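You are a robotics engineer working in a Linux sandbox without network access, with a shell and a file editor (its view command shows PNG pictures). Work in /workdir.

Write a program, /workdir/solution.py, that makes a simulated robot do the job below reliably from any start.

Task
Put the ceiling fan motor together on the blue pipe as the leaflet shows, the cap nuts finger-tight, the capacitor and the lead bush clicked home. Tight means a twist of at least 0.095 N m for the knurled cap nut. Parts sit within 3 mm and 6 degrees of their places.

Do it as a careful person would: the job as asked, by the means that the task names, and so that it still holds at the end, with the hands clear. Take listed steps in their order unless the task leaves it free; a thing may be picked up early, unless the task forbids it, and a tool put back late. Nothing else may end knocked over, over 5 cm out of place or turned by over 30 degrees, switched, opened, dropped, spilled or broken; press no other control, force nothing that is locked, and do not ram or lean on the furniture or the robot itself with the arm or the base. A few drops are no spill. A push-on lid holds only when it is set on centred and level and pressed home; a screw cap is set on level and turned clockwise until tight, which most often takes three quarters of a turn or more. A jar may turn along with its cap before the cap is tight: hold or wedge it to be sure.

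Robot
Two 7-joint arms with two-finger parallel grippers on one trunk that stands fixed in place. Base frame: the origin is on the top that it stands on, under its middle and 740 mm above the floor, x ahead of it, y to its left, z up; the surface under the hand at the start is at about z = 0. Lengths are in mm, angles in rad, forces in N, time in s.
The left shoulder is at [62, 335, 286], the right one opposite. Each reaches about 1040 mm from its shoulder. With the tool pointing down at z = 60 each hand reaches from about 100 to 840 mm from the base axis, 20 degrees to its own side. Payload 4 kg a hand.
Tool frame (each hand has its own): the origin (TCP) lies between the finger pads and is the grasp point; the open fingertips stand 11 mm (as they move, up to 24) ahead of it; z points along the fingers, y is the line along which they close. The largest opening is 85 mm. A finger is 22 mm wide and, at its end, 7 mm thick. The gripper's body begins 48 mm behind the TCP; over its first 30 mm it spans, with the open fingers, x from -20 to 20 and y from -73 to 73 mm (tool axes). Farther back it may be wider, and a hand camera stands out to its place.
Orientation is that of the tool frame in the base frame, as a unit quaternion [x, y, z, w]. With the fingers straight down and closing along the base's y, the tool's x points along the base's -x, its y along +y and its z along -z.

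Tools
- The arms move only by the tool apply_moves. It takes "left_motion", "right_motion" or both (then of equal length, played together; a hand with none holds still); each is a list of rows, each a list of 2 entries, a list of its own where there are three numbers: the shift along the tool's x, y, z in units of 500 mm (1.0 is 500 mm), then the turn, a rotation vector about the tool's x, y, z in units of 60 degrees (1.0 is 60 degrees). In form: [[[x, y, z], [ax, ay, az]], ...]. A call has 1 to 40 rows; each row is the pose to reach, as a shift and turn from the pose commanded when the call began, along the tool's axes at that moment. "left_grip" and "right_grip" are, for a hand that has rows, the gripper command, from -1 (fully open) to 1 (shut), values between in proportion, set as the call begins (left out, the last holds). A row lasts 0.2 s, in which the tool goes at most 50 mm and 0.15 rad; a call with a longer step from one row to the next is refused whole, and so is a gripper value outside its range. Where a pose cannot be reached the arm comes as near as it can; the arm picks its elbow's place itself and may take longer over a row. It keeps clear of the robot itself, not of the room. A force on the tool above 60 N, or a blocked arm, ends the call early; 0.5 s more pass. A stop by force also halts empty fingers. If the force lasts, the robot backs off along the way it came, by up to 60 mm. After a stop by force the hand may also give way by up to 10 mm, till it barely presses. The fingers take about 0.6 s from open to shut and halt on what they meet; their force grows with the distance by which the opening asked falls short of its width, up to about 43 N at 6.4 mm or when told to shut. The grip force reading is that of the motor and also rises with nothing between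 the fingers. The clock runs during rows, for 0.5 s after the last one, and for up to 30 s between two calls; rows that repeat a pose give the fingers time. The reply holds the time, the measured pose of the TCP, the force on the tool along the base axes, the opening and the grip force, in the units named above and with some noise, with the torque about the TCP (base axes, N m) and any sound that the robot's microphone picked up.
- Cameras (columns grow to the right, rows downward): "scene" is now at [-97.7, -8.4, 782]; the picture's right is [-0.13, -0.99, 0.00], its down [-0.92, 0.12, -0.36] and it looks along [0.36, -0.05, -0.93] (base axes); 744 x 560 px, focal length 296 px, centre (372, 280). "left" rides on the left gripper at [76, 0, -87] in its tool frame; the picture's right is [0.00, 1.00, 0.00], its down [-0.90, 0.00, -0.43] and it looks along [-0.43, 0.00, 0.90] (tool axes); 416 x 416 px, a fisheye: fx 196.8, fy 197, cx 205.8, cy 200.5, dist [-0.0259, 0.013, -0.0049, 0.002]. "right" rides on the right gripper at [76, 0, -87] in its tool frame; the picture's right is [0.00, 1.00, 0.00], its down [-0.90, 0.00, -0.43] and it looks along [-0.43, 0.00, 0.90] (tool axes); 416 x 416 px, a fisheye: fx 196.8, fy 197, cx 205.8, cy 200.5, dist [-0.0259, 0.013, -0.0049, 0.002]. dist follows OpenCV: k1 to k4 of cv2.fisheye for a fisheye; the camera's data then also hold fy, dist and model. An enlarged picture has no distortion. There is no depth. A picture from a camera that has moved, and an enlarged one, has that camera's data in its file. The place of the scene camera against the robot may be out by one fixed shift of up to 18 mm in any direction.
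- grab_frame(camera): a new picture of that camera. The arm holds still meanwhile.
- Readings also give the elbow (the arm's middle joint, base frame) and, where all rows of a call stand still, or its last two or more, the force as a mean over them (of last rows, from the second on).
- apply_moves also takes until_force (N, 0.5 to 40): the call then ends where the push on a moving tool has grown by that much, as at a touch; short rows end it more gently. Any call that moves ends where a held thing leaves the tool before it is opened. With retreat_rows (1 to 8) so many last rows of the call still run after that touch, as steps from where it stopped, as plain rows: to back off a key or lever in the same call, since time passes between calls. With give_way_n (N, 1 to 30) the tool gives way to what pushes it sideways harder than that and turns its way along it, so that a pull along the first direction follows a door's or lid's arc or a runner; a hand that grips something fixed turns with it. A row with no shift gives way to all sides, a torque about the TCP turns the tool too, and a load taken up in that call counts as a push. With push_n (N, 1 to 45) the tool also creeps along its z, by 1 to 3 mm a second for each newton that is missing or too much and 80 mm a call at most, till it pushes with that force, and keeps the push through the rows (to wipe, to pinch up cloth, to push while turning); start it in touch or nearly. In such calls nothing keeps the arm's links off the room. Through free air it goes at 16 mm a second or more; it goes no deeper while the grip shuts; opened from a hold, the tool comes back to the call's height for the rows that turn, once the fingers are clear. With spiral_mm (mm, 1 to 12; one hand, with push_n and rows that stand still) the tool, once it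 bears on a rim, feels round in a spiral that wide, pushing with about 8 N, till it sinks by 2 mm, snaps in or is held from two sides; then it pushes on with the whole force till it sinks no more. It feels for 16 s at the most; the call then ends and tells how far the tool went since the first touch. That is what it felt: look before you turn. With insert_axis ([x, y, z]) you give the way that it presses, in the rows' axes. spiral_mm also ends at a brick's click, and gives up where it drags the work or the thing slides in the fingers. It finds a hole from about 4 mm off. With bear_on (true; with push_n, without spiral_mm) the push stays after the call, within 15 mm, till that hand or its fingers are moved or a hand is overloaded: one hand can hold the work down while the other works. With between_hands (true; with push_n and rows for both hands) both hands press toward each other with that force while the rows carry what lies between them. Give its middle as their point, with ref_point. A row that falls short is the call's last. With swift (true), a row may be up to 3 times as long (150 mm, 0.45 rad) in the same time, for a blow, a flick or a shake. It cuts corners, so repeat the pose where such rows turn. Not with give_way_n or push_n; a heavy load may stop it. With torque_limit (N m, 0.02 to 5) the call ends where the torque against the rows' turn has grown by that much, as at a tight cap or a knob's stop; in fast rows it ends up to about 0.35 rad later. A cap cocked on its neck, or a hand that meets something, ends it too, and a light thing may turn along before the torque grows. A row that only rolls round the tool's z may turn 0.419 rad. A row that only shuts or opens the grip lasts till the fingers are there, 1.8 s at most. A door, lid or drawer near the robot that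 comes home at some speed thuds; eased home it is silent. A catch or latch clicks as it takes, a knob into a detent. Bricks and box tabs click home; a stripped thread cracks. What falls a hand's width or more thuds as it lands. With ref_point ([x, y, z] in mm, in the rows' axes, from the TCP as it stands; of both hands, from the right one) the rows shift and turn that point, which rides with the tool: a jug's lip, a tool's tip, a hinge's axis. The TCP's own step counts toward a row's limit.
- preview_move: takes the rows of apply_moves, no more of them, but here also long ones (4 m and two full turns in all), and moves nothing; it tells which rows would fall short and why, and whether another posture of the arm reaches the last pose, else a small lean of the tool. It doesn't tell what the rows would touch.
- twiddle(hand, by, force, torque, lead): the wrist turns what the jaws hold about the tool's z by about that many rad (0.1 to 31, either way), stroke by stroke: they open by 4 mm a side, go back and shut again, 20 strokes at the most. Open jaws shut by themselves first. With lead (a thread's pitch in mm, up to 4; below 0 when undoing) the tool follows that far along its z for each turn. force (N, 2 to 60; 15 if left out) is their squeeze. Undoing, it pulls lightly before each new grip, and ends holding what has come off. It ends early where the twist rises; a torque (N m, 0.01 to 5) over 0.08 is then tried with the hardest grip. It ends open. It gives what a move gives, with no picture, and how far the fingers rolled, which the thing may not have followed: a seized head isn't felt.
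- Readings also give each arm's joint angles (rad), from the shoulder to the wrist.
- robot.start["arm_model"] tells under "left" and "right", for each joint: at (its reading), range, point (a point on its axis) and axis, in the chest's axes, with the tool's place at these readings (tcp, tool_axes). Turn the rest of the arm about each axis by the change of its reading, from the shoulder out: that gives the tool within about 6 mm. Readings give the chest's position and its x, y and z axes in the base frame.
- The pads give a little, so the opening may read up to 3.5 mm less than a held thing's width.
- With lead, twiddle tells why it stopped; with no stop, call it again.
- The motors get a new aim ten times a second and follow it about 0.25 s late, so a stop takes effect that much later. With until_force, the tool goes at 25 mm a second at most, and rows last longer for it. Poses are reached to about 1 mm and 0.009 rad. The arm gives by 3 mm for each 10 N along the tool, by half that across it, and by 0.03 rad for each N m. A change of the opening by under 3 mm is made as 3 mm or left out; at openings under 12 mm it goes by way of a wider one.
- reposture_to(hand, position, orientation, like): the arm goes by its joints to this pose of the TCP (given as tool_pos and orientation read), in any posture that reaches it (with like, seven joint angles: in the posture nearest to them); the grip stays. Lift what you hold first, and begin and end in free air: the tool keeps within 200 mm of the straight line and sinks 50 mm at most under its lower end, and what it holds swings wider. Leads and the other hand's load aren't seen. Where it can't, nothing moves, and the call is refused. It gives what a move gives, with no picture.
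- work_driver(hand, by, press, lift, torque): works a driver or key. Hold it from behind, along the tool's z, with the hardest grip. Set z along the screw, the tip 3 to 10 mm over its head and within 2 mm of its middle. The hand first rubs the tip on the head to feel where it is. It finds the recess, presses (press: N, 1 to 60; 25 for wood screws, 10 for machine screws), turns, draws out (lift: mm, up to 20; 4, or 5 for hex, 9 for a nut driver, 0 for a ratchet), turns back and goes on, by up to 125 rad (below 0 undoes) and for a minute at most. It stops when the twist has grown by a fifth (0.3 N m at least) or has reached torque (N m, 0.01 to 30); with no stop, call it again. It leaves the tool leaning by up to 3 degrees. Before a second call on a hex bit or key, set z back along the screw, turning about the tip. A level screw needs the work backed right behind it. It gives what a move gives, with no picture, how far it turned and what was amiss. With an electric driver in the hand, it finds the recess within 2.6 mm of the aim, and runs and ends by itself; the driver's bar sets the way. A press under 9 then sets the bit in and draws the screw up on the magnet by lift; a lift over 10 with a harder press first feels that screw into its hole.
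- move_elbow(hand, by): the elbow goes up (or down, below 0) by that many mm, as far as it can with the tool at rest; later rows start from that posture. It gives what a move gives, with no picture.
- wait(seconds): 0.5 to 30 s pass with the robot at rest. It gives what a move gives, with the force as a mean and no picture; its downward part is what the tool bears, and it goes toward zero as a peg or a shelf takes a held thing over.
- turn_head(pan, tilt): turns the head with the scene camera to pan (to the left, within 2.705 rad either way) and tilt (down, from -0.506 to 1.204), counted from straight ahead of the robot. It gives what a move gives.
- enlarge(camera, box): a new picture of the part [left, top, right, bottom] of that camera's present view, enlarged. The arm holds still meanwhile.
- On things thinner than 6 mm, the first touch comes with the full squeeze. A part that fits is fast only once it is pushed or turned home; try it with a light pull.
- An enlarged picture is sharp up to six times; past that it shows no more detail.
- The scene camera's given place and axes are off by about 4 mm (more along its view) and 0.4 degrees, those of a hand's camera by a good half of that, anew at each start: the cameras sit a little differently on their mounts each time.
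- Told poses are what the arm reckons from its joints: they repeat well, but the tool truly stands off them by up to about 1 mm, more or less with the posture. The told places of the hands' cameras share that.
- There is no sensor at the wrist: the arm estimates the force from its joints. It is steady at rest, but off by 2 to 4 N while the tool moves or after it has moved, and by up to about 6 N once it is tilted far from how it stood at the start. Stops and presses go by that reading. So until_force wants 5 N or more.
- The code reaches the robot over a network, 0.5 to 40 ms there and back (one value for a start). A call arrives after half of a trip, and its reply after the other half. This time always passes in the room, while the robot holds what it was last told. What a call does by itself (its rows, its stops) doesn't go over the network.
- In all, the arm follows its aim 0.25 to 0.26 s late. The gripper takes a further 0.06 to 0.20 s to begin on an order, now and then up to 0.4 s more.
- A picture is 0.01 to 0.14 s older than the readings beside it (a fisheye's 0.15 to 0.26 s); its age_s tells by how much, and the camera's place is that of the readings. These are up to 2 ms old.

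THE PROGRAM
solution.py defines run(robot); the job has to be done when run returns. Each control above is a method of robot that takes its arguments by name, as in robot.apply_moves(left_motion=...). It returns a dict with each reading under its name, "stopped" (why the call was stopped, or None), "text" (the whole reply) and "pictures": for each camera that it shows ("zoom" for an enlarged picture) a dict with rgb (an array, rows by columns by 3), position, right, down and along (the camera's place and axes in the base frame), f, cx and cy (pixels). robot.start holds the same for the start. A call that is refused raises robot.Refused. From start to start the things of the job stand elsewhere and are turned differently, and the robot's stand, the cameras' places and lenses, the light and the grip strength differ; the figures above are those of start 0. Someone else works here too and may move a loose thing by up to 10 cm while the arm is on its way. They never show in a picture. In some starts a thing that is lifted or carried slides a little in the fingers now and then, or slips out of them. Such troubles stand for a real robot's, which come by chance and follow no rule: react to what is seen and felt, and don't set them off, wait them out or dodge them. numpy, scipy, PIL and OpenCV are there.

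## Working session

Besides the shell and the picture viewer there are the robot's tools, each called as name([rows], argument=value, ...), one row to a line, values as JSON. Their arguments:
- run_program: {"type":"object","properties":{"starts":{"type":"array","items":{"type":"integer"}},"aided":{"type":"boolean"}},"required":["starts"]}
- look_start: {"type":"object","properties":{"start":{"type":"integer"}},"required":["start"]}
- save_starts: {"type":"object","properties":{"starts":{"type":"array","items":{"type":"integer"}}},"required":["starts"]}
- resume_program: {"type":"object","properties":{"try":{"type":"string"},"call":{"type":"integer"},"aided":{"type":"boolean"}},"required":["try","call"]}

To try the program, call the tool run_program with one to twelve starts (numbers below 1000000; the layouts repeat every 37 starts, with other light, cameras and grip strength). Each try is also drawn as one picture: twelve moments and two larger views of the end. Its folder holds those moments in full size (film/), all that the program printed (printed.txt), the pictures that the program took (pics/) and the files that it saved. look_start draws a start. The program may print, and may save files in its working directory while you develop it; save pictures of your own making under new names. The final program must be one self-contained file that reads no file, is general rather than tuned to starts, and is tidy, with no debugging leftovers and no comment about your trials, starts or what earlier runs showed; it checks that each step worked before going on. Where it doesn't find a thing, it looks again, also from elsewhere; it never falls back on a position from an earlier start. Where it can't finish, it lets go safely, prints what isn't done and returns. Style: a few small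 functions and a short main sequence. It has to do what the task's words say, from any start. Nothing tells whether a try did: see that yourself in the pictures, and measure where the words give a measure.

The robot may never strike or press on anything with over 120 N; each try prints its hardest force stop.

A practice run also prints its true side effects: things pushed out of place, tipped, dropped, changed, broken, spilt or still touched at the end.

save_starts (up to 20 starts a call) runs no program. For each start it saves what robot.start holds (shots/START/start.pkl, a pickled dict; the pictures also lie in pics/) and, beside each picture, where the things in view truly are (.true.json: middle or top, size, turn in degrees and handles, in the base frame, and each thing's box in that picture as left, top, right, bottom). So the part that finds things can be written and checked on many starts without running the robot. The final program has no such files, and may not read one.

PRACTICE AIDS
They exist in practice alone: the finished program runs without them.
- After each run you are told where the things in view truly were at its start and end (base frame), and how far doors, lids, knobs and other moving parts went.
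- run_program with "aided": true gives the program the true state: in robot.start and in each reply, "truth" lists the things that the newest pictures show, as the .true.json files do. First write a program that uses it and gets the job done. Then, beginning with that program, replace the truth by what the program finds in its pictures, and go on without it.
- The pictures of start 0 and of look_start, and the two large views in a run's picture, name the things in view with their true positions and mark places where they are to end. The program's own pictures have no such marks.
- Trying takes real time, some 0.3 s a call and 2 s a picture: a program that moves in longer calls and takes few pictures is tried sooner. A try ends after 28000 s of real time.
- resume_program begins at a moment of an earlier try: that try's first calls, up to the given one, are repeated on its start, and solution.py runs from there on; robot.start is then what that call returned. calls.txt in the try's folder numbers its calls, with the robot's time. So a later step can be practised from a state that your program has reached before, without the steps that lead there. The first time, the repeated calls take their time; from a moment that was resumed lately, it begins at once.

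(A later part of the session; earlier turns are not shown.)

```bash
cd /workdir; cat src/e_bench.py src/f_steps.py
```

```text
# ---------------------------------------------------------------- what is known of the table

ROBOT = np.array([rod(52, 75), rod(34, 135, 36, bottom=100), rod(35, 200, -10), rod(40, 400, -45, bottom=200),
                  rod(52, 340, 60, 330), rod(52, 340, 60, -330)])


class Bench:
    def __init__(self, plan):
        housings, leaflets = plan.find(HOUSING_ON_PIPE), plan.find(LEAFLET)
        if not housings or not leaflets:
            raise Failed('the housing or the leaflet is not to be seen')
        self.leaflet, self.walls = leaflets[0][1], plan.table()
        self.set_site(housings[0][1] @ turn(z=np.round(heading(self.leaflet) / (np.pi / 2) - 1) * np.pi / 2))
        self.loose, self.upset = [], set()    # the things on the table, and the names of parts that may have fallen
        self.unseen = self.spots = np.zeros((0, 2))
        self.clearance = np.zeros(0)

    def set_site(self, pose):
        """Notes where the empty housing stands on the pipe; its x is towards the right of the leaflet."""
        self.site, self.housing = at_height(pose, 0), Thing('housing', at_height(pose, ON_PIPE))
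        self.fixed = [Thing('pipe', self.site), self.housing]

    def room(self, balls, loose):
        """The distance from each ball to each obstacle: tubes, the leaflet on its easel, and the walls."""
        x, y, inner, outer, bottom, top = np.vstack([ROBOT] + [thing.solids() for thing in self.fixed + loose]).T
        radial = np.hypot(balls[:, :1] - x, balls[:, 1:2] - y)
        side, level = np.maximum(inner - radial, radial - outer), np.maximum(bottom - balls[:, 2:3], balls[:, 2:3] - top)
        tubes = np.where((side > 0) & (level > 0), np.hypot(side, level), np.maximum(side, level))
        x, y, z = carry(inv(self.leaflet), balls[:, :3]).T
        leaflet = np.max([.5 * z - .866 * (x + 16), abs(y) - 222, z - 268, x - 190], 0)
        walls = np.minimum(balls[:, :2] - self.walls[0] + (100, 0), self.walls[1] - balls[:, :2]).min(1)
        return np.column_stack([tubes, leaflet, np.where(balls[:, 2] > 30, walls, 999)]) - balls[:, 3:]

    def room_at(self, places, height, loose):
        return self.room(raised(raised(places, height), 0), loose).min(1)

    def others(self, thing):
        """What the hand has to keep clear of when it takes this thing."""
        return [other for other in self.loose if other is not thing and (thing.name, other.name) != ('washer', 'rail')]

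    def hidden(self, eye, point, loose):
        line = point + (eye - point) * np.linspace(.1, 1, 120)[:, None] ** 2
        return self.room(raised(line, 0), loose)[:, :-1].min() < 0

    def update(self, plan):
        """Takes in the things that the plan shows, and forgets those that it shows to be gone."""
        found, fitted = [], {thing.name for thing in self.fixed} - {'nut', 'washer'}
        old = [thing for thing in self.loose if plan.bare(thing) < .9 and (thing.score or not plan.takes_in(thing))]
        for name, kind in KINDS.items():
            for score, pose in plan.find(kind) if kind.marks else ():
                new = Thing(name, pose, score)
                bigger = [thing for thing in old if thing.kind.radius > 1.4 * kind.radius and thing.part != new.part]
                if new.part not in fitted and plan.takes_in(new) and not self.explained(new, plan, found + bigger):
                    found.append(self.settled(new, plan, found + old))
                    old = [thing for thing in old
                           if not new.stands_for(thing) and not (thing.part == new.part and plan.bare(thing) > .4)]
        self.loose = found + old
        for name, level in product(sorted(self.upset - fitted), (8, 44, 88)):
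            self.find_on_things(plan, name.replace('stator', 'leaning stator'), level)
        self.unseen = self.unseen[plan.covered(self.unseen)]

    def find_on_things(self, plan, name, level):
        """Takes in parts that seem to have fallen onto the motor or another thing of about this height."""
        kind, known = KINDS[name], self.fixed + self.loose
        x, y, inner, outer, _, top = np.vstack([thing.solids() for thing in known]).T
        for score, pose in plan.find(replace(kind, level=kind.level + level, least=.8 * kind.least), 240):
            radial = np.hypot(x - pose[0, 3], y - pose[1, 3])
            floor = top[(inner - 3 < radial) & (radial < outer + 3) & (outer > 20)].max(initial=-99)
            new = Thing(name, at_height(pose, floor), score / 2)
            if abs(floor - level) < 12 and not any(new.stands_for(thing) for thing in known if thing.part == new.part):
                self.loose.append(new)

    def explained(self, thing, plan, known):
        """Whether the line of sight to a supposed thing meets one that is known."""
        level = thing.kind.level if thing.name == 'washer' else 5
        end = np.append(plan.slide(at(thing.pose)[:2], thing.kind.level, level), level)
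        return self.hidden(plan.eye, end, known) or self.room(raised([end], 4), known).min() < 0

    def settled(self, thing, plan, known):
        """The thing as it lies: the housing maybe on the pipe, a washer on its rail, a capacitor's print towards x."""
        xy = at(thing.pose)[:2]
        if thing.name == 'lying capacitor':
            ahead, behind = (plan.share_at('lighter', thing, way * patch(range(4, 18), range(-7, 8))) for way in (1, -1))
            thing.pose = thing.pose @ turn(z=np.pi * (behind > ahead))
        if thing.name == 'housing':
            on_pipe = shift(*plan.slide(xy, thing.kind.level, HOUSING_ON_PIPE.level), ON_PIPE)
            thing.pose = (on_pipe if apart(on_pipe, self.site) < 40 else thing.pose) @ turn(z=heading(self.site))
        if thing.name == 'washer':
            thing.pose = shift(*plan.slide(xy, thing.kind.level, 3))
            for rail in (other for other in known if other.name == 'rail'):
                x, y, _ = carry(inv(rail.pose), np.append(xy, 0))
                if abs(x) < 85 and abs(y) < 23:
                    z, yaw = (RIDGE, 0) if abs(y) < 7.5 else (LEDGE, np.sign(y) * np.pi / 2)
                    thing.pose = shift(*xy, z) @ turn(z=heading(rail.pose) + yaw)
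        return thing

    def start_over(self, plan):
        """Takes in a plan of the whole table."""
        self.walls, self.leaflet = plan.table(), (plan.find(LEAFLET) or [(0, self.leaflet)])[0][1]
        cells, self.spots = (patch(*(np.arange(low + 20, high - 15, step) for low, high in self.walls.T)) for step in (10, 25))
        x, y, _ = carry(inv(self.leaflet), raised(cells, 0)).T
        self.unseen = cells[((x < -25) | (abs(y) > 240)) & (length(cells) > 100)]
        self.update(plan)
        sure = [thing for thing in self.loose if thing.score > .65 or thing.kind.radius > 20]
        self.unseen = self.unseen[(self.room_at(self.unseen, 2, sure) > 7) & (self.room_at(self.unseen, 40, []) > 5)]
        self.clearance = plan.clearance(self.spots)

    def hiding_place(self):
        """Places that no camera has seen, the middle of them first; wide ones near the housing are likeliest."""
        near = length(self.unseen[:, None] - self.unseen) < 70
        best = np.argmax(np.minimum(near.sum(1), 50) - length(self.unseen - at(self.site)[:2]) / 8)
        others = self.unseen[near[best]]
        return np.vstack([self.unseen[best], others[::1 + len(others) // 8]])

    def mark_seen(self, eye, middle):
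        distances = length(self.unseen - middle)
        self.unseen = self.unseen[[d > 110 or self.hidden(eye, np.append(xy, 5), self.loose)
                                   for xy, d in zip(self.unseen, distances)]]

    def free_spots(self, radius):
        """(cost, xy) of the best bare places for a thing this big."""
        room = np.min([self.clearance, *(self.room_at(self.spots, z, self.loose) for z in (2, 40))], 0) - radius
        away = length(self.spots - at(self.site)[:2]) - radius
        costs = away / 60 + np.maximum(50 - room, 0) / 4 + np.maximum(200 - self.spots[:, 0], 0) / 20
        costs[(room < 8) | (away < 120)] = np.inf
        return [(costs[i], self.spots[i]) for i in np.argsort(costs)[:80] if costs[i] < np.inf]

    def count(self, name):
        return sum(thing.part == name for thing in self.loose)

    def lacks(self, names):
        """Whether fewer parts are known than this list names."""
        return any(self.count(name) < names.count(name) for name in names)

    def in_the_way(self, name):
        """The parts that may crowd the one of this name, or cover it if it is not known, the likeliest first."""
        wanted = [thing for thing in self.loose if thing.part == name]
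        others = [thing for thing in self.loose if thing.kind.width and thing.part != name]
        if not wanted:
            return sorted((thing for thing in others if thing.kind.radius > 50), key=lambda thing: thing.kind.radius)
        gaps = {thing: apart(thing.pose, wanted[0].pose) - thing.kind.radius for thing in others}
        return sorted((thing for thing in others if gaps[thing] < 70), key=gaps.get)


# ---------------------------------------------------------------- the steps of the leaflet

@dataclass(eq=False)
class Step:
    """Heights are those of the part's foot; xy and the guide are in the frame of the site."""
    name: str
    home: float = 0.          # where it ends
    held: float = 0.          # where it comes to rest in the fingers
    entry: float = 0.         # where it can first meet something
    guide: tuple = ()         # edges to aim it by, and their height
    xy: tuple = (0., 0.)
    yaws: tuple = FULL_TURN   # the headings it may have
    slack: float = 4.5        # how much higher it may seem to rest
    finish: str = ''
    aside: Thing = None       # instead of all that: this thing is to be moved to a free place

    def seat(self, site, yaw):
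        return site @ shift(*self.xy, self.home) @ turn(z=yaw)

    def takes(self, thing):
        return thing.part == self.name and (not self.aside or apart(thing.pose, self.aside.pose) < thing.kind.radius + 25)


FLANGE, SHAFT = (KINDS['housing'].edges + STUD_ENDS, ON_PIPE), (KINDS['stator'].edges[:1], 44.7)
HOUSING = Step('housing', ON_PIPE, ON_PIPE, 49, (KINDS['pipe'].edges, 0), yaws=(0.,))
STEPS = (
    Step('black bearing', 44, 46.5, 98, FLANGE, slack=2),
    Step('stator', 45, 45, 98, (KINDS['black bearing'].edges, 44)),
    Step('spacer', 82, 91, 163, SHAFT),
    Step('blue bearing', 91, 92.5, 163, SHAFT),
    Step('cover', 83, 83, 163, FLANGE, yaws=FULL_TURN[::6]),
    *(Step('washer', 86.6, 91, 98, ((end,), ON_PIPE), xy) for xy, end in zip(STUDS, STUD_ENDS)),
    *(Step('nut', 90, 96, 98, ((end,), ON_PIPE), xy, slack=2, finish='screw') for xy, end in zip(STUDS, STUD_ENDS)),
    Step('clip', 111, 111, 163, SHAFT, yaws=(0.,)),
    Step('capacitor', 114, 118.8, 163, (KINDS['clip'].edges, 111), (CUP, 0), finish='click'),
    Step('bush', 153, 153.8, 163, SHAFT, finish='click'))
SMALL_PARTS = [step.name for step in STEPS if KINDS[step.name].radius < 50 and step.name != 'washer']


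# ---------------------------------------------------------------- choosing how to go about it

CLEAR = 190.    # fingertips and loads travel at this height
SPARE = 12.     # the fingers open this much wider than the part


@dataclass
class Grasp:
    arm: Arm
    thing: Thing       # as it is known on the table
    part: Thing        # as it will be held: a lying capacitor may be taken as one that is to stand
    grip: np.ndarray   # the tool in the part's frame
    firm: bool         # if not, it is by the edge of the pads, and only good for getting the part out of a corner

    @property
    def pose(self):
        return self.part.pose @ self.grip

    @property
    def gap(self):
        return self.part.kind.width + (SPARE if self.firm else SPARE / 2)

    @property
    def flush(self):
        """Whether the part is so thin that the fingertips have to touch what it lies on."""
        tips = carry(self.grip, [(x, 0, fingertip(self.part.kind.width)) for x in (-11, 11)])
        return self.part.name == 'washer' and tips[:, 2].min() > 0

    @property
    def load(self):
        return Thing(self.part.name.replace('leaning ', ''), inv(self.grip))


def grip_pose(kind, side, lean, depth, inset):
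    """The tool in the frame of a part; the lower corner of the fingertips is this high and this far off the axis."""
    tips = shift(np.sign(lean) * (11 * np.cos(lean) - inset), 0, depth + 11 * abs(np.sin(lean)))
    return turn(z=side) @ tips @ pointing(0, lean) @ shift(z=-fingertip(kind.width))


def ways_to_raise(part):
    """(cost, part, grip, firm) of each way to take a part that lies on its side, so that it can be stood up."""
    kind = part.kind
    for lean in 1.13, .96, .8:
        beyond = min(5.5, (kind.radius - 1 - 11 * np.cos(lean)) / np.sin(lean))
        grip = turn(z=downhill(part.pose)) @ shift(z=kind.height / 2) @ pointing(0, lean) @ shift(z=beyond - fingertip(kind.width))
        yield 5 * (1.13 - lean) + 5 * max(0, 1 - beyond), part, grip, True


def ways_to_shift(part):
    """The same for taking it from above, so that it can be laid down where there is more room."""
    axis, kind = part.pose[:3, 2], part.kind
    flat = shift(*at(part.pose) + kind.height / 2 * axis - kind.radius * UP) @ turn(z=np.arctan2(axis[1], axis[0]))
    for cost, _, grip, firm in ways_to_hold(Thing(part.name, flat)):
        yield 30 + cost + 10 * abs(grip[1, 0]), part, inv(part.pose) @ flat @ grip, firm


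def ways_to_hold(thing):
    """(cost, part, grip, firm) of each way to take a thing."""
    if thing.pose[2, 2] < .45:
        yield from (*ways_to_raise(thing), *ways_to_shift(thing))
        return
    kind, lying = thing.kind, thing.name == 'lying capacitor'
    tilted = thing.name == 'washer' and thing.pose[2, 2] < .99
    on_ridge, on_ledge = (thing.name == 'washer' and not tilted and abs(thing.pose[2, 3] - z) < 2 for z in (RIDGE, LEDGE))
    offset = turn(z=downhill(thing.pose)) @ shift(x=-5) if tilted else shift(x=6 * on_ledge)
    for side, lean in product((0, np.pi), (0,)) if tilted or on_ledge else product(kind.sides, kind.leans):
        astride = on_ridge and abs(np.sin(side)) < .1
        depth, flush = -2.5 if astride else kind.grip, thing.name == 'washer' and not astride
        inset = min(11 * np.cos(lean), (.5 if flush else 2.5) / max(np.tan(abs(lean)), 1e-6))
        cost = 15 * lying + 10 * flush + (lean != 0) * (2 + 20 * flush) + 12 * lean ** 2
        yield cost, thing, offset @ grip_pose(kind, side, lean, depth, inset), True
    if thing.part in SMALL_PARTS:
        for side, lean in product(kind.sides, (.17, .26, .35, -.17, -.26, -.35)):
            yield 25 + 15 * lying, thing, grip_pose(kind, side, lean, 1, 17), False
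    for end in (0, np.pi) if lying else ():
        for cost, *way in ways_to_raise(Thing('capacitor', thing.pose @ turn(z=end) @ shift(-24, 0, 13.5) @ turn(y=np.pi / 2))):
            yield cost + 13 * end, *way


def lifted(pose, load=None):
    """The pose raised until the fingertips and the load are at travelling height."""
    height = min(carry(pose, (0, 0, 24))[2], (pose @ load.pose)[2, 3] if load else np.inf)
    return shift(z=max(0, CLEAR - height)) @ pose


def way_to_pick(grasp):
    """The grasp, the pose from which it is aimed, and the one above that."""
    hover = grasp.pose @ shift(z=-60)
    return [grasp.pose, hover, lifted(hover, grasp.load)]


def way_to_fit(seat, step, load):
    """The pose with the load at rest, one over it, one from which the guide is seen past the load, and one above."""
    rest, over = (at_height(seat, z) @ inv(load.pose) for z in (step.held, step.entry + 25))
    aside = shift(*unit(over[:2, 0]) * -(load.kind.radius + 15)) @ over
    return [rest, over, aside, lifted(aside, load)]


def letting_go(load):
    """The tool pose that stands the load on the origin; else it is laid down, or tipped over if it is upside down."""
    pose, lean = inv(load.pose), {'upturned clip': -1.05, 'upturned bush': -.44}.get(load.name, 0)
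    if pose[2, 2] > (-.6 if lean else -.35):
        pose = pointing(0, lean)
        pose = shift(z=-Thing(load.name, pose @ load.pose).bottom()) @ pose
    return shift(z=max(0, -lowest(hand_balls([pose], load.kind.width + SPARE)))) @ pose


def lowest(balls):
    return (balls[:, 2] - 1.2 * balls[:, 3]).min()


def between(path, count=5):
    return [shift(*(at(b) - at(a)) * t) @ a for a, b in zip(path, path[1:]) for t in np.arange(count) / count] + path[-1:]


def load_balls(poses, load):
    return raised(np.vstack([Thing(load.name, pose @ load.pose).rims() for pose in poses]), 0)


def crowding(bench, balls, loose):
    """A cost for coming near things; infinite on touching one."""
    room = bench.room(balls, loose).min(0)
    return np.inf if room.min() < -1.5 else .15 * (np.maximum(12 - room, 0) ** 2).sum()


def path_cost(bench, arm, path, gap, loose):
    """What speaks against taking the hand through these poses, the last of them first; infinite if it cannot."""
    joints = [arm.joints_for(pose) for pose in path]
    if any(q is None or (abs(q) > LIMITS).any() for q in joints):
        return np.inf
    balls = hand_balls(between(path), gap)
    if lowest(balls) < -1.5:
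        return np.inf
    now = None if arm.parked else arm.joints_for(arm.pose)
    strain = max(0, (np.abs(joints) - LIMITS + .3).max()) + max(0, .75 - min(q[3] for q in joints))
    over_other_arm = apart(path[0] @ shift(z=-HAND), shift(*arm.shoulder * (1, -1, 1)))
    strain += .2 * max(0, abs(joints[0][4]) - .8) + max(0, 170 - over_other_arm) / 20
    cost = crowding(bench, balls, loose) + 20 * strain + 10 * max(0, np.ptp(joints, axis=0).max() - .9)
    if joints[-1][0] * arm.left > 1.2:
        swing = hand_balls([arm.swung(path[-1], share) for share in np.arange(.3, 1, .1)], gap)
        cost += 4 + min(30, crowding(bench, swing + (0, 0, 0, 10), []))
    return cost + (3 if now is None else .3 * abs(joints[-1] - now).max()) + .2 * abs(joints[0][6])


def cheapest(options, further_cost):
    """The best of the (cost, option) pairs once the further cost is added, or None."""
    best, least = None, np.inf
    for cost, option in sorted(options, key=lambda pair: pair[0]):
        if cost >= least:
            break
        cost += further_cost(option, least - cost)
        if cost < least:
            best, least = option, cost
    return best
```

```bash
cd /workdir; cat src/g_shop.py
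```

```text
# ---------------------------------------------------------------- getting about

def porch(arm):
    return shift(330, 330 * arm.left, 340) @ pointing(0)


def leg_cost(bench, arm, start, end):
    """What speaks against going by the joints from one pose to the next: little room, or a wide swing."""
    a, b = arm.joints_for(start), arm.joints_for(end)
    if a is None or b is None:
        return 1e4
    passed = [arm.pose_for(a + (b - a) * t) for t in np.linspace(0, 1, 25)]
    balls = np.vstack([hand_balls(passed, arm.gap)] + ([load_balls(passed, arm.load)] if arm.load else []))
    room = min(bench.room(balls, bench.loose).min(), (balls[:, 2] - balls[:, 3]).min() - 40)
    track, line = np.array([at(pose) for pose in passed]), np.linspace(at(start), at(end), 25)
    swing = max(length(track[:, None] - line).min(1).max() - 190, line[:, 2].min() - track[:, 2].min() - 45)
    return 10 * max(0, 20 - room) + max(0, swing)


def routes(bench, arm, pose):
    """Ways from where the hand is to a pose, each a list of poses, the best first."""
    middle = shift(330, 120 * arm.left, 340) @ pointing(-.66 * arm.left)
    above, ahead = [shift(z=90) @ arm.pose, shift(z=90) @ pose], [arm.swung(arm.pose, 0), arm.swung(pose, 0)]
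    ways = [[], above[:1], above[1:], [middle], [porch(arm)], ahead[:1], ahead[1:], above, [above[0], middle, above[1]],
            [ahead[0], middle], [middle, ahead[1]]]
    while ways:
        best = cheapest([(rank, rank) for rank in range(len(ways))], lambda rank, _: sum(
            leg_cost(bench, arm, a, b) for a, b in zip([arm.pose, *ways[rank]], [*ways[rank], pose])))
        yield ways.pop(best) + [pose]


def go(bench, arm, pose):
    """Takes a hand to a pose in free air, by a way round where the direct one is tight or refused."""
    if alike(arm.pose, pose, 40, .2):
        return arm.move(pose)
    withdraw(arm, [])
    for route in islice(routes(bench, arm, pose), 4):
        with suppress(NoWay):
            for point in route:
                arm.jump(point)
            return
    raise Failed('the arm finds no way there')


def withdraw(arm, poses):
    """Backs out through these poses and up to travelling height, also where a move ends early."""
    for pose in poses + [None]:
        for _ in range(2):
            goal = lifted(arm.pose, arm.load) if pose is None else pose
            if not alike(arm.pose, goal, 6, .06):
                arm.glide(goal)


def park(bench, arm):
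    """Takes a hand up, out of the way of the other one and of the head's view."""
    if not arm.parked:
        go(bench, arm, porch(arm)) if bench else arm.jump(porch(arm))
        arm.jump(shift(550, 330 * arm.left, 620) @ pointing(0, 1.3))
        arm.parked = True


def viewpoint(bench, arms, points, eyes):
    """An arm and a pose that aim its camera at the first point and show the others, away from these places if it can."""
    options = []
    for arm, yaw, lean in product(arms, FULL_TURN[::2], (0, -.35, .245, .7)):
        tool = shift(z=CLEAR + 25) @ pointing(yaw, lean)
        eye, sight = arm.camera(tool)['position'], tool[:3, :3] @ (-.15, 0, 1)
        pose = shift(*(points[0] - eye - sight * (points[0, 2] - eye[2]) / sight[2])) @ tool
        nearness = sum(length(arm.camera(pose)['position'] - used) < 110 for used in eyes)
        options.append((6 * lean ** 2 + 10 * nearness, (arm, pose)))

    def further_cost(option, limit):
        arm, pose = option
        cost, eye = path_cost(bench, arm, [pose], OPEN, bench.loose), arm.camera(pose)['position']
        return cost + (cost < limit and 16 * np.mean([bench.hidden(eye, point, bench.loose) for point in points]))

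    return cheapest(options, further_cost)


def round_about(point, radius):
    return point + raised(np.vstack([(0, 0), ring(radius, count=6)]), 0)


# ---------------------------------------------------------------- measuring and fitting one part

def check_hold(arm):
    """Looks how the load sits in the fingers, since it may have slid; only what shows across the line of sight counts."""
    kind, held = arm.load.kind, arm.pose @ arm.load.pose
    sunk = [shift(z=-depth) @ held for depth in np.arange(0, min(25, kind.height - kind.grip), 3)]
    view = arm.look(np.vstack([outline(arm.camera(arm.pose), pose, kind.edges)[0] for pose in sunk]))
    pivot = shift(*carry(held, (kind.grip + 5) * UP) - at(arm.pose)) @ arm.pose
    points = np.vstack([outline(view, held, kind.edges)[0], at(held)])

    def measure(pose, spread=(.7, .2, .3, .005, .015, .02), reach=2.5):
        def slid(x):
            return pivot @ shift(*x[:3]) @ turn(*x[3:5]) @ inv(pivot) @ pose @ turn(z=x[5])

        x, quality = fit(lambda x: [(view, slid(x), kind.edges)], spread, reach)
        moved = np.cross(carry(slid(x) @ inv(held), points) - points, unit(points - view['position']))
        return quality, length(moved).max(), slid(x)

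    quality, moved, pose = measure(held)
    if quality < .6 or moved > 1.5:
        sunk = [turned_to_studs([view], pose, -RED, 2) if arm.load.name == 'cover' else pose for pose in sunk[1:]]
        others = [measure(held, (1.2, .3, 4, .005, .08, .08), 6), *map(measure, sunk)]
        quality, moved, pose = max((quality + .1 * (moved < 1.5), moved, pose), *others, key=lambda result: result[0])
    if quality > .25 and moved > .8:
        arm.load.pose = inv(arm.pose) @ pose


def misplacement(bench, arm, step):
    """How the step's guide has moved from its place, by a close look."""
    edges, height = step.guide
    expected = bench.site @ shift(z=height)
    found, quality = sought(arm.look_at(expected, edges), expected, edges, (1.5, 1.5, .2, 0, 0, .03), 3, .5)
    return found @ inv(expected) if quality > .25 else np.eye(4)


def lower(arm, step, seat):
    """Lowers the load to its seat, and feels round for the way in if it comes to rest too high."""
    def tool(foot):
        return at_height(seat, foot) @ inv(arm.load.pose)

    arm.heard_snap, highest = False, step.held + step.slack
    arm.move(tool(step.entry + 25))
    arm.move(tool(step.entry + 4))
    arm.feel(tool(step.held - 2.5))
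    if arm.foot() > highest:
        check_hold(arm)
    for _ in range(2):
        if arm.foot() > highest and step.finish != 'screw':
            arm.spiral()
            if arm.foot() > step.held:
                arm.feel(shift(z=step.held - 2.5 - arm.foot()) @ arm.pose)
    if arm.foot() > highest or not arm.holds(arm.load.kind):
        raise Failed('it did not go down into its place')


def click(arm, step):
    """Presses the load home."""
    for force in 12, 20, 30:
        if not arm.heard_snap:
            arm.feel(shift(z=-16) @ arm.pose, force, 1)
    if not arm.heard_snap and arm.foot() > step.home + .8:
        raise Failed('it did not click')


def turn_back(arm, step, site):
    """Brings a load back to its bearing if it has dragged the housing or the clip round."""
    for _ in range(3):
        x, y, _ = at(inv(site) @ arm.pose @ arm.load.pose)
        angle = np.angle(complex(x, y) / complex(*step.xy))
        if abs(angle) > .025:
            arm.move(site @ turn(z=-angle) @ inv(site) @ arm.pose)


def start_thread(arm):
    """Turns a nut on a little under a light push, and tries it with a light pull."""
    arm.call('apply_moves', push_n=6, **arm.rows([arm.pose @ turn(z=.35 * k) for k in (1, 2)]))
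    height = arm.foot()
    arm.feel(shift(z=7) @ arm.pose, 8, 1)
    if arm.foot() > height + 2:
        raise Failed('the thread did not take')


def screw(arm, step):
    """Runs a nut down until it is tight; takes it off again if it binds at once or never."""
    for count in range(1, 6):
        stopped = arm.call('twiddle', hand=arm.side, by=25, force=15, torque=.15, lead=.8)
        if stopped:
            break
        arm.feel(shift(z=max(step.home + 1.5, step.held - 2.7 * count) - arm.foot()) @ arm.pose)
    if stopped and 'torque' in stopped and count > 1:
        return
    for _ in range(4):
        if arm.gap > 5 and arm.foot() < step.entry + 6:
            arm.call('twiddle', hand=arm.side, by=-25, force=30, lead=-.8)
            arm.grip(0)
            arm.feel(shift(z=step.entry + 8 - arm.foot()) @ arm.pose)
    raise Failed('it did not run down tight')


def is_seated(arm, thing):
    edges = thing.kind.edges
    view = arm.look_at(thing.pose, edges)
    for xy in np.vstack([(0, 0), ring(2, count=4)]):
        found, quality = refine([view], shift(*xy) @ thing.pose, edges, (1, 1, 1.5, 0, 0, .03))
        if quality > (.5 if thing.name == 'washer' else .3) and alike(found, thing.pose, 3, .09):
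            return True
    return False


# ---------------------------------------------------------------- the fitter

class Fitter:
    def __init__(self, robot):
        self.robot, self.arms = robot, [Arm(robot, 'left'), Arm(robot, 'right')]
        self.head_error, self.bench = np.zeros(3), None
        self.tried = []     # the arms and tool poses that were used in vain in this step
        self.eyes = []      # where the hand cameras have looked from in this step
        self.chances = 0    # how often the part may still be offered to its seat as it is held

    def holder(self):
        return next((arm for arm in self.arms if arm.load), None)

    def at_work(self):
        """The arm that is not parked."""
        return self.arms[self.arms[0].parked]

    def doubt(self, arm, pose):
        return sum(20 * alike(pose, tried, 50, .6) + 10 * (apart(pose, tried) < 120) for used, tried in self.tried if used is arm)

    def travel(self, arm, pose):
        for other in self.arms:
            if other is not arm:
                park(self.bench, other)
        if arm.parked:
            arm.jump(porch(arm))
        go(self.bench, arm, pose)

    # ------------------------------------------------------------ finding things

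    def head_view(self, points):
        pixels = project(self.head, points)
        box = np.clip([pixels.min(0), pixels.max(0)], 0, self.head['rgb'].shape[1::-1]).ravel()
        view = self.robot.enlarge(camera='scene', box=box.tolist())['pictures']['zoom']
        return dict(view, position=view['position'] + self.head_error)

    def table_plan(self):
        for arm in self.arms:
            park(self.bench, arm)
        self.robot.turn_head(pan=0, tilt=1.204)
        self.head = self.robot.grab_frame(camera='scene')['pictures']['scene']
        tiles = [self.head_view(raised(middle + patch((-265, 265), (-255, 255)), 0))
                 for middle in patch((110, 620), (-440, 40, 520))]
        return Plan(tiles + [dict(self.head, position=self.head['position'] + self.head_error)], (-200, -750), (1000, 800))

    def survey(self):
        self.bench.start_over(self.table_plan())

    def prepare(self):
        """Finds the housing, learns from it how the three cameras sit, and then finds the parts."""
        self.bench = Bench(self.table_plan())
        housing = self.bench.housing
        view = self.head_view(carry(housing.pose, raised(ring(100), housing.kind.level)))
        from_head = refine([view], housing.pose, housing.kind.edges, (6, 6, 12, 0, 0, 0), 4)[0]
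        for arm in self.arms:
            self.calibrate(arm)
        self.head_error += at(self.bench.housing.pose) - at(from_head)
        self.survey()

    def calibrate(self, arm):
        """Looks at the empty housing from four sides: that gives its place and the error of the hand's camera."""
        pose, kind, views = self.bench.housing.pose, KINDS['housing'], []
        away = at(pose) - arm.shoulder
        for twist, back, height in (-2.36, 0, 215), (-.79, 70, 200), (.79, 0, 135), (2.36, 0, 215):
            tool = shift(*at(pose)[:2], height) @ pointing(np.arctan2(away[1], away[0]) + twist) @ shift(x=-back)
            if arm.joints_for(tool) is not None:
                self.travel(arm, tool)
                views.append(arm.look(carry(pose, raised(ring(90 if views else 120), kind.level))))
            if len(views) == 1:
                for _, found in Plan(views, at(pose)[:2] - 200, at(pose)[:2] + 200).find(HOUSING_ON_PIPE)[:1]:
                    pose = at_height(found, ON_PIPE) @ turn(z=heading(pose))
        if len(views) > 2:
            x, quality = fit(lambda x: [(corrected(view, x[:6]), shift(*x[6:]) @ pose, kind.edges) for view in views],
                             (2, 2, 2, .004, .004, .004, 4, 4), 14)
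            if quality < .5:
                raise Failed('the housing does not look as it should')
            arm.lens_error += x[:6]
            views = [corrected(view, x[:6]) for view in views]
            pose = turned_to_studs(views, shift(*x[6:]) @ pose, STEEL, 59)
            self.bench.set_site(refine(views, pose, STUD_ENDS, (0, 0, 0, 0, 0, .02), 2)[0])

    def vantage(self, points, arms=()):
        """Takes a hand, one of these if it can, to a new place from which most of the points are seen."""
        choice = viewpoint(self.bench, arms, points, self.eyes) or viewpoint(self.bench, self.arms, points, self.eyes)
        if not choice:
            raise Failed('there is no place to look from')
        arm, pose = choice
        self.eyes.append(arm.camera(pose)['position'])
        self.travel(arm, pose)
        arm.grip(OPEN)
        return arm

    def look_into(self, points, arms=()):
        """Takes in what lies round the first of these points."""
        xy = points[0, :2]
        try:
            view = self.vantage(points, arms).look(raised(xy + ring(125), points[0, 2] / 2))
        except Failed as trouble:
            return print(f'looking: {trouble}')
        self.bench.update(Plan([view], xy - 190, xy + 190))
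        self.bench.mark_seen(view['position'], xy)

    def search(self, names):
        """Looks into the places that no camera has seen, until parts of all these names are known."""
        for _ in range(12):
            if self.bench.lacks(names) and len(self.bench.unseen):
                places = self.bench.hiding_place()
                self.bench.unseen = self.bench.unseen[length(self.bench.unseen - places[0]) > 20]
                self.look_into(raised(places, 5))

    def study(self, thing):
        """Finds what a plan does not show: how a big or a fallen part leans, and where it has its studs or holes."""
        kind, fallen = thing.kind, thing.name in self.bench.upset - {'capacitor', 'stator'}
        count = 3 if fallen else {'cover': 1, 'housing': 2, 'leaning stator': 2}.get(thing.name, 0)
        top, views = carry(thing.pose, kind.height * UP), []
        for _ in range(count):
            arm = self.vantage(round_about(top, 10), [self.at_work()]) if views else self.at_work()
            views.append(arm.look(np.vstack([round_about(at(thing.pose), 1.3 * kind.radius + 10), round_about(top, kind.radius)])))
        if fallen:
            thing.pose = tumbled(views, thing)
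            if kind.mouth and thing.pose[2, 2] > .8 and clearness(views, thing.pose[None], [kind.mouth], .8)[0] < .2:
                thing.name = 'upturned ' + thing.name
        if thing.name == 'cover':
            pose = refine(views, thing.pose, kind.edges[:1], (3, 3, fallen, .02 * fallen, .02 * fallen, 0), 5)[0]
            thing.pose = turned_to_studs(views, pose, -RED, 2)
        if thing.name == 'housing':
            thing.pose = turned_to_studs(views, refine(views, thing.pose, kind.edges, (6, 6, 6, .1, .1, 0), 8)[0], STEEL, 59)
        if thing.name == 'leaning stator':
            thing.name = 'stator'
            thing.pose = refine(views, tilted_stator(views, thing.pose), thing.kind.edges, (2, 2, 2, .03, .03, 0), 4)[0]

    # ------------------------------------------------------------ planning

    def plan_fit(self, arm, load, step):
        """The seat, turned as suits the arm best, or None if the load cannot be fitted as it is held."""
        if step.aside or load.name != step.name or -load.pose[2, 2] < np.cos(load.kind.lean):
            return None
        seats = [step.seat(self.bench.site, yaw) for yaw in step.yaws]
        options = [(self.doubt(arm, seat @ inv(load.pose)), seat) for seat in seats]
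        return cheapest(options, lambda seat, _: path_cost(
            self.bench, arm, way_to_fit(seat, step, load), load.kind.width + SPARE, self.bench.loose))

    def plan_rest(self, arm, load):
        """The tool pose that stands the load on a free place where both hands can take it again, or None."""
        bench, gap, release = self.bench, load.kind.width + SPARE, letting_go(load)
        _, part, grip, _ = min(ways_to_hold(Thing(load.name, release @ load.pose)), key=lambda way: way[0])

        def further_cost(place, limit):
            cost = path_cost(bench, arm, [place @ release, lifted(place @ release, load)], gap, bench.loose)
            if cost > limit:
                return cost
            again = [path_cost(bench, other, [place @ part.pose @ grip, lifted(place @ part.pose @ grip)], gap, bench.loose)
                     for other in self.arms]
            return cost + min(*again, 40) + min(max(again), 20) / 4

        yaws = [heading(bench.site)] if load.name == 'housing' else FULL_TURN[::2]
        places = [(cost, shift(*xy) @ turn(z=yaw)) for cost, xy in bench.free_spots(load.kind.radius) for yaw in yaws]
        place = cheapest([(cost + self.doubt(arm, place @ release), place) for cost, place in places], further_cost)
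        return None if place is None else place @ release

    def parts_for(self, step):
        """The parts that the step can use, but for those that were often tried in vain."""
        return [thing for thing in self.bench.loose
                if step.takes(thing) and sum(apart(thing.pose, tried) < 30 for _, tried in self.tried) < 5]

    def plan_grasp(self, step):
        """The best way to take a part for this step, or None."""
        def further_cost(grasp, limit):
            arm, others, path = grasp.arm, self.bench.others(grasp.thing), way_to_pick(grasp)
            cost = path_cost(self.bench, arm, path, grasp.gap, others)
            if cost < limit:
                eye = arm.camera(path[1])['position']
                cost += min(30, crowding(self.bench, load_balls(between(path)[1:], grasp.load), others))
                cost += 3 * sum(self.bench.hidden(eye, point, others) for point in grasp.thing.rims()[:12:3])
            return cost + 12 * (cost < limit and (not grasp.firm or self.plan_fit(arm, grasp.load, step) is None))

        return cheapest([(cost + 20 * (1 - thing.score) + self.doubt(arm, part.pose @ grip), Grasp(arm, thing, part, grip, firm))
                         for thing in self.parts_for(step) for cost, part, grip, firm in ways_to_hold(thing)
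                         for arm in self.arms], further_cost)

    def sight(self, step):
        """Finds a part for the step, looks at it and its neighbours from above and plans the grasp."""
        looked, studied = None, []
        for _ in range(10):
            grasp = self.plan_grasp(step)
            thing = grasp.thing if grasp else next((thing for thing in self.parts_for(step) if thing not in studied), None)
            if thing in studied:
                return grasp
            if not thing:
                break
            if looked is not None and apart(thing.pose, looked) < 60:
                self.study(thing)
                studied.append(thing)
            else:
                looked, top = thing.pose, at(thing.pose) + (thing.kind.height + 3) * UP
                self.look_into(round_about(top, thing.kind.radius), [grasp.arm] if grasp else ())
        raise Missing(f'no {step.name} was found where it can be taken')

    # ------------------------------------------------------------ handling

    def pick(self, step):
        grasp = self.sight(step)
        arm, part, kind, path = grasp.arm, grasp.part, grasp.part.kind, way_to_pick(grasp)
        self.tried.append((arm, grasp.pose))
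        grasp.thing.score = 0
        self.travel(arm, path[2])
        if not arm.can_follow(path[1::-1]):
            raise Failed('the arm cannot get there')
        arm.grip(grasp.gap)
        try:
            arm.move(path[1])
            pose = locate(arm.look_at(part.pose, kind.edges), part) if kind.edges else part.pose
            if pose is None:
                raise Failed('it is not there as expected')
            part.pose = pose
            arm.move(grasp.pose @ shift(z=-50))
            arm.feel(grasp.pose, 8, 4)
            if not alike(arm.pose, grasp.pose, 2.5, .03):
                raise Failed('the fingers met something')
            if grasp.flush:
                arm.feel(shift(z=-3.5) @ grasp.pose, 6, 1)
            arm.grip(0)
            if not arm.holds(kind):
                arm.grip(grasp.gap)
                raise Failed('the fingers did not get it')
            self.take_over(grasp)
        finally:
            withdraw(arm, [arm.pose @ shift(z=-60)] if arm.load else path[1:2])
        if not arm.holds(kind):
            raise Failed('it slipped out')

    def take_over(self, grasp):
        """Notes the part as held, centred by the closing pads, and the place under it as not yet seen."""
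        pose = inv(grasp.arm.pose) @ grasp.part.pose
        grasp.arm.load = Thing(grasp.part.name, shift(y=-(inv(grasp.arm.pose) @ grasp.pose)[1, 3]) @ pose)
        self.bench.loose.remove(grasp.thing)
        if grasp.thing.kind.radius > 50:
            self.bench.unseen = np.vstack([self.bench.unseen, at(grasp.thing.pose)[:2] + patch(*[range(-40, 41, 10)] * 2)])
        self.tried.pop()
        self.chances = 3 * grasp.firm

    def set_down(self, arm):
        load, pose = arm.load, self.plan_rest(arm, arm.load)
        if pose is None:
            raise Failed('there is no place to set it down')
        self.tried.append((arm, pose))
        self.travel(arm, lifted(pose, load))
        if not arm.can_follow([pose]):
            raise Failed('the arm cannot get there')
        try:
            highest = (pose @ load.pose)[2, 3] + 6
            arm.move(shift(z=30) @ pose)
            arm.feel(shift(z=-5) @ pose, 6)
            if arm.foot() > highest and load.kind.edges:
                check_hold(arm)
            if arm.foot() > highest or not arm.holds(load.kind):
                raise Failed('it did not get down to the table')
            standing = arm.pose @ load.pose
            arm.grip(load.kind.width + SPARE + 6)
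            arm.load = None
            self.bench.loose.append(Thing(load.name, shift(*at(standing)[:2]) @ turn(z=heading(standing))))
            self.tried.pop()
        finally:
            withdraw(arm, [])

    def put(self, arm, step, seat):
        path, felt = way_to_fit(seat, step, arm.load), False
        self.tried.append((arm, seat @ inv(arm.load.pose)))
        self.chances -= 1
        self.travel(arm, path[3])
        try:
            arm.move(path[2])
            check_hold(arm)
            moved = misplacement(self.bench, arm, step)
            seat, site = moved @ seat, shift(*at(moved @ self.bench.site) - at(self.bench.site)) @ self.bench.site
            lower(arm, step, seat)
            if step.finish == 'click':
                click(arm, step)
            if step.finish == 'screw':
                start_thread(arm)
                self.chances = 0
                screw(arm, step)
            elif any(step.xy):
                turn_back(arm, step, site)
                seat = shift(*(at(arm.pose @ arm.load.pose) - at(seat))[:2]) @ seat
            arm.grip(arm.load.kind.width + SPARE)
            arm.load, felt = None, step.name != 'washer'
            withdraw(arm, [shift(z=50) @ arm.pose])
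        except Failed:
            if step.finish or not arm.lost_load():
                raise
            print(f'{step.name}: it slipped out over its place')
        finally:
            withdraw(arm, [])
        self.confirm(arm, Thing(step.name, seat), felt)

    def confirm(self, arm, fitted, felt):
        """Looks whether the part sits in its place; one that was felt to go home is doubted only if it turns up elsewhere."""
        for _ in range(3):
            if is_seated(arm, fitted):
                return self.bench.fixed.append(fitted)
            self.eyes.append(arm.camera(arm.pose)['position'])
            arm = self.vantage(round_about(carry(fitted.pose, (fitted.kind.level + 8) * UP), 10), [arm])
        known = self.bench.count(fitted.name)
        if not felt:
            self.bench.upset.add(fitted.name)
        self.survey()
        if not felt or self.bench.count(fitted.name) > known:
            raise Failed('it is not to be seen in its place')
        print(f'{fitted.name}: it was felt to go home, but the pictures do not bear that out')
        self.bench.fixed.append(fitted)

    def recover(self, name):
        """Allows for a part of this name having fallen, and looks for it if it has left the fingers."""
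        self.bench.upset.add(name)
        if self.holder() and self.holder().lost_load():
            self.survey()

    # ------------------------------------------------------------ the job

    def handle(self, step):
        """Takes a part for the step and fits it, setting it down for a better grip where that is needed."""
        self.tried = []
        for _ in range(16):
            arm = self.holder()
            try:
                if not arm:
                    self.pick(step)
                elif self.chances and (seat := self.plan_fit(arm, arm.load, step)) is not None:
                    return self.put(arm, step, seat)
                elif step.aside:
                    return self.set_down(arm)
                else:
                    self.set_down(arm)
            except Missing:
                raise
            except Failed as trouble:
                print(f'{step.name}: {trouble}')
                self.recover(step.name)
        raise Failed(f'the {step.name} could not be put in its place')

    def put_aside(self, thing):
        with suppress(Missing):
            self.handle(Step(thing.part, aside=thing))

    def install(self, step):
        """Carries out a step; where its part cannot be had, looks anew, searches, and clears away what may be in the way."""
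        cleared, self.eyes = [], []
        for attempt in range(6):
            with suppress(Missing):
                return self.handle(step)
            if attempt % 2:
                if step.name in self.bench.upset:
                    self.look_into(round_about(at(self.bench.site) + 85 * UP, 60))
                self.search([step.name] * (1 + (attempt > 1) * self.bench.count(step.name)))
                continue
            for thing in [t for t in self.bench.in_the_way(step.name) if attempt and t.part not in cleared][:1]:
                cleared.append(thing.part)
                self.put_aside(thing)
            self.survey()
        self.handle(step)

    def take_stock(self):
        """Makes sure of the small parts before the housing is filled, since some may lie in the pipe under it."""
        self.search(SMALL_PARTS)
        if self.bench.lacks(SMALL_PARTS):
            self.empty_pipe()

    def empty_pipe(self):
        """Lifts the housing off, takes out what lies in the pipe and puts the housing back."""
        bench = self.bench
        bench.loose.append(replace(bench.fixed.pop()))
        self.put_aside(bench.housing)
        for _ in range(6):
            self.look_into(round_about(at(bench.site) + 5 * UP, 53))
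            inside = [thing for thing in bench.loose if thing.kind.width and apart(thing.pose, bench.site) < 60]
            if inside:
                self.put_aside(inside[0])
            elif not bench.lacks(SMALL_PARTS):
                break
        self.put_back_housing()

    def put_back_housing(self):
        """Sets the housing on the pipe, and does it again if it has come down turned."""
        bench, site = self.bench, self.bench.site
        for left in 2, 1, 0:
            self.install(HOUSING)
            self.calibrate(self.at_work())
            if not left or alike(bench.site, site, 5, .08):
                return
            bench.loose.append(bench.housing)
            bench.set_site(site)
            bench.fixed.pop()

    def stand_clear(self):
        """Sets down what is still held and takes both hands away."""
        for arm, _ in product(self.arms, range(3)):
            try:
                if arm.load:
                    self.set_down(arm)
                park(self.bench, arm)
            except Failed as trouble:
                print(f'{arm.side} hand: {trouble}')
                if arm.load:
                    arm.lost_load()


def run(robot):
    fitter, steps = Fitter(robot), list(STEPS)
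    try:
        try:
            fitter.prepare()
        except Failed as trouble:
            print(f'Looking again, since {trouble}')
            fitter.prepare()
        fitter.take_stock()
        while steps:
            fitter.install(steps[0])
            steps.pop(0)
    except Failed as trouble:
        print(f'Stopped, since {trouble}. Not fitted:', ', '.join(step.name for step in steps))
    fitter.stand_clear()
```

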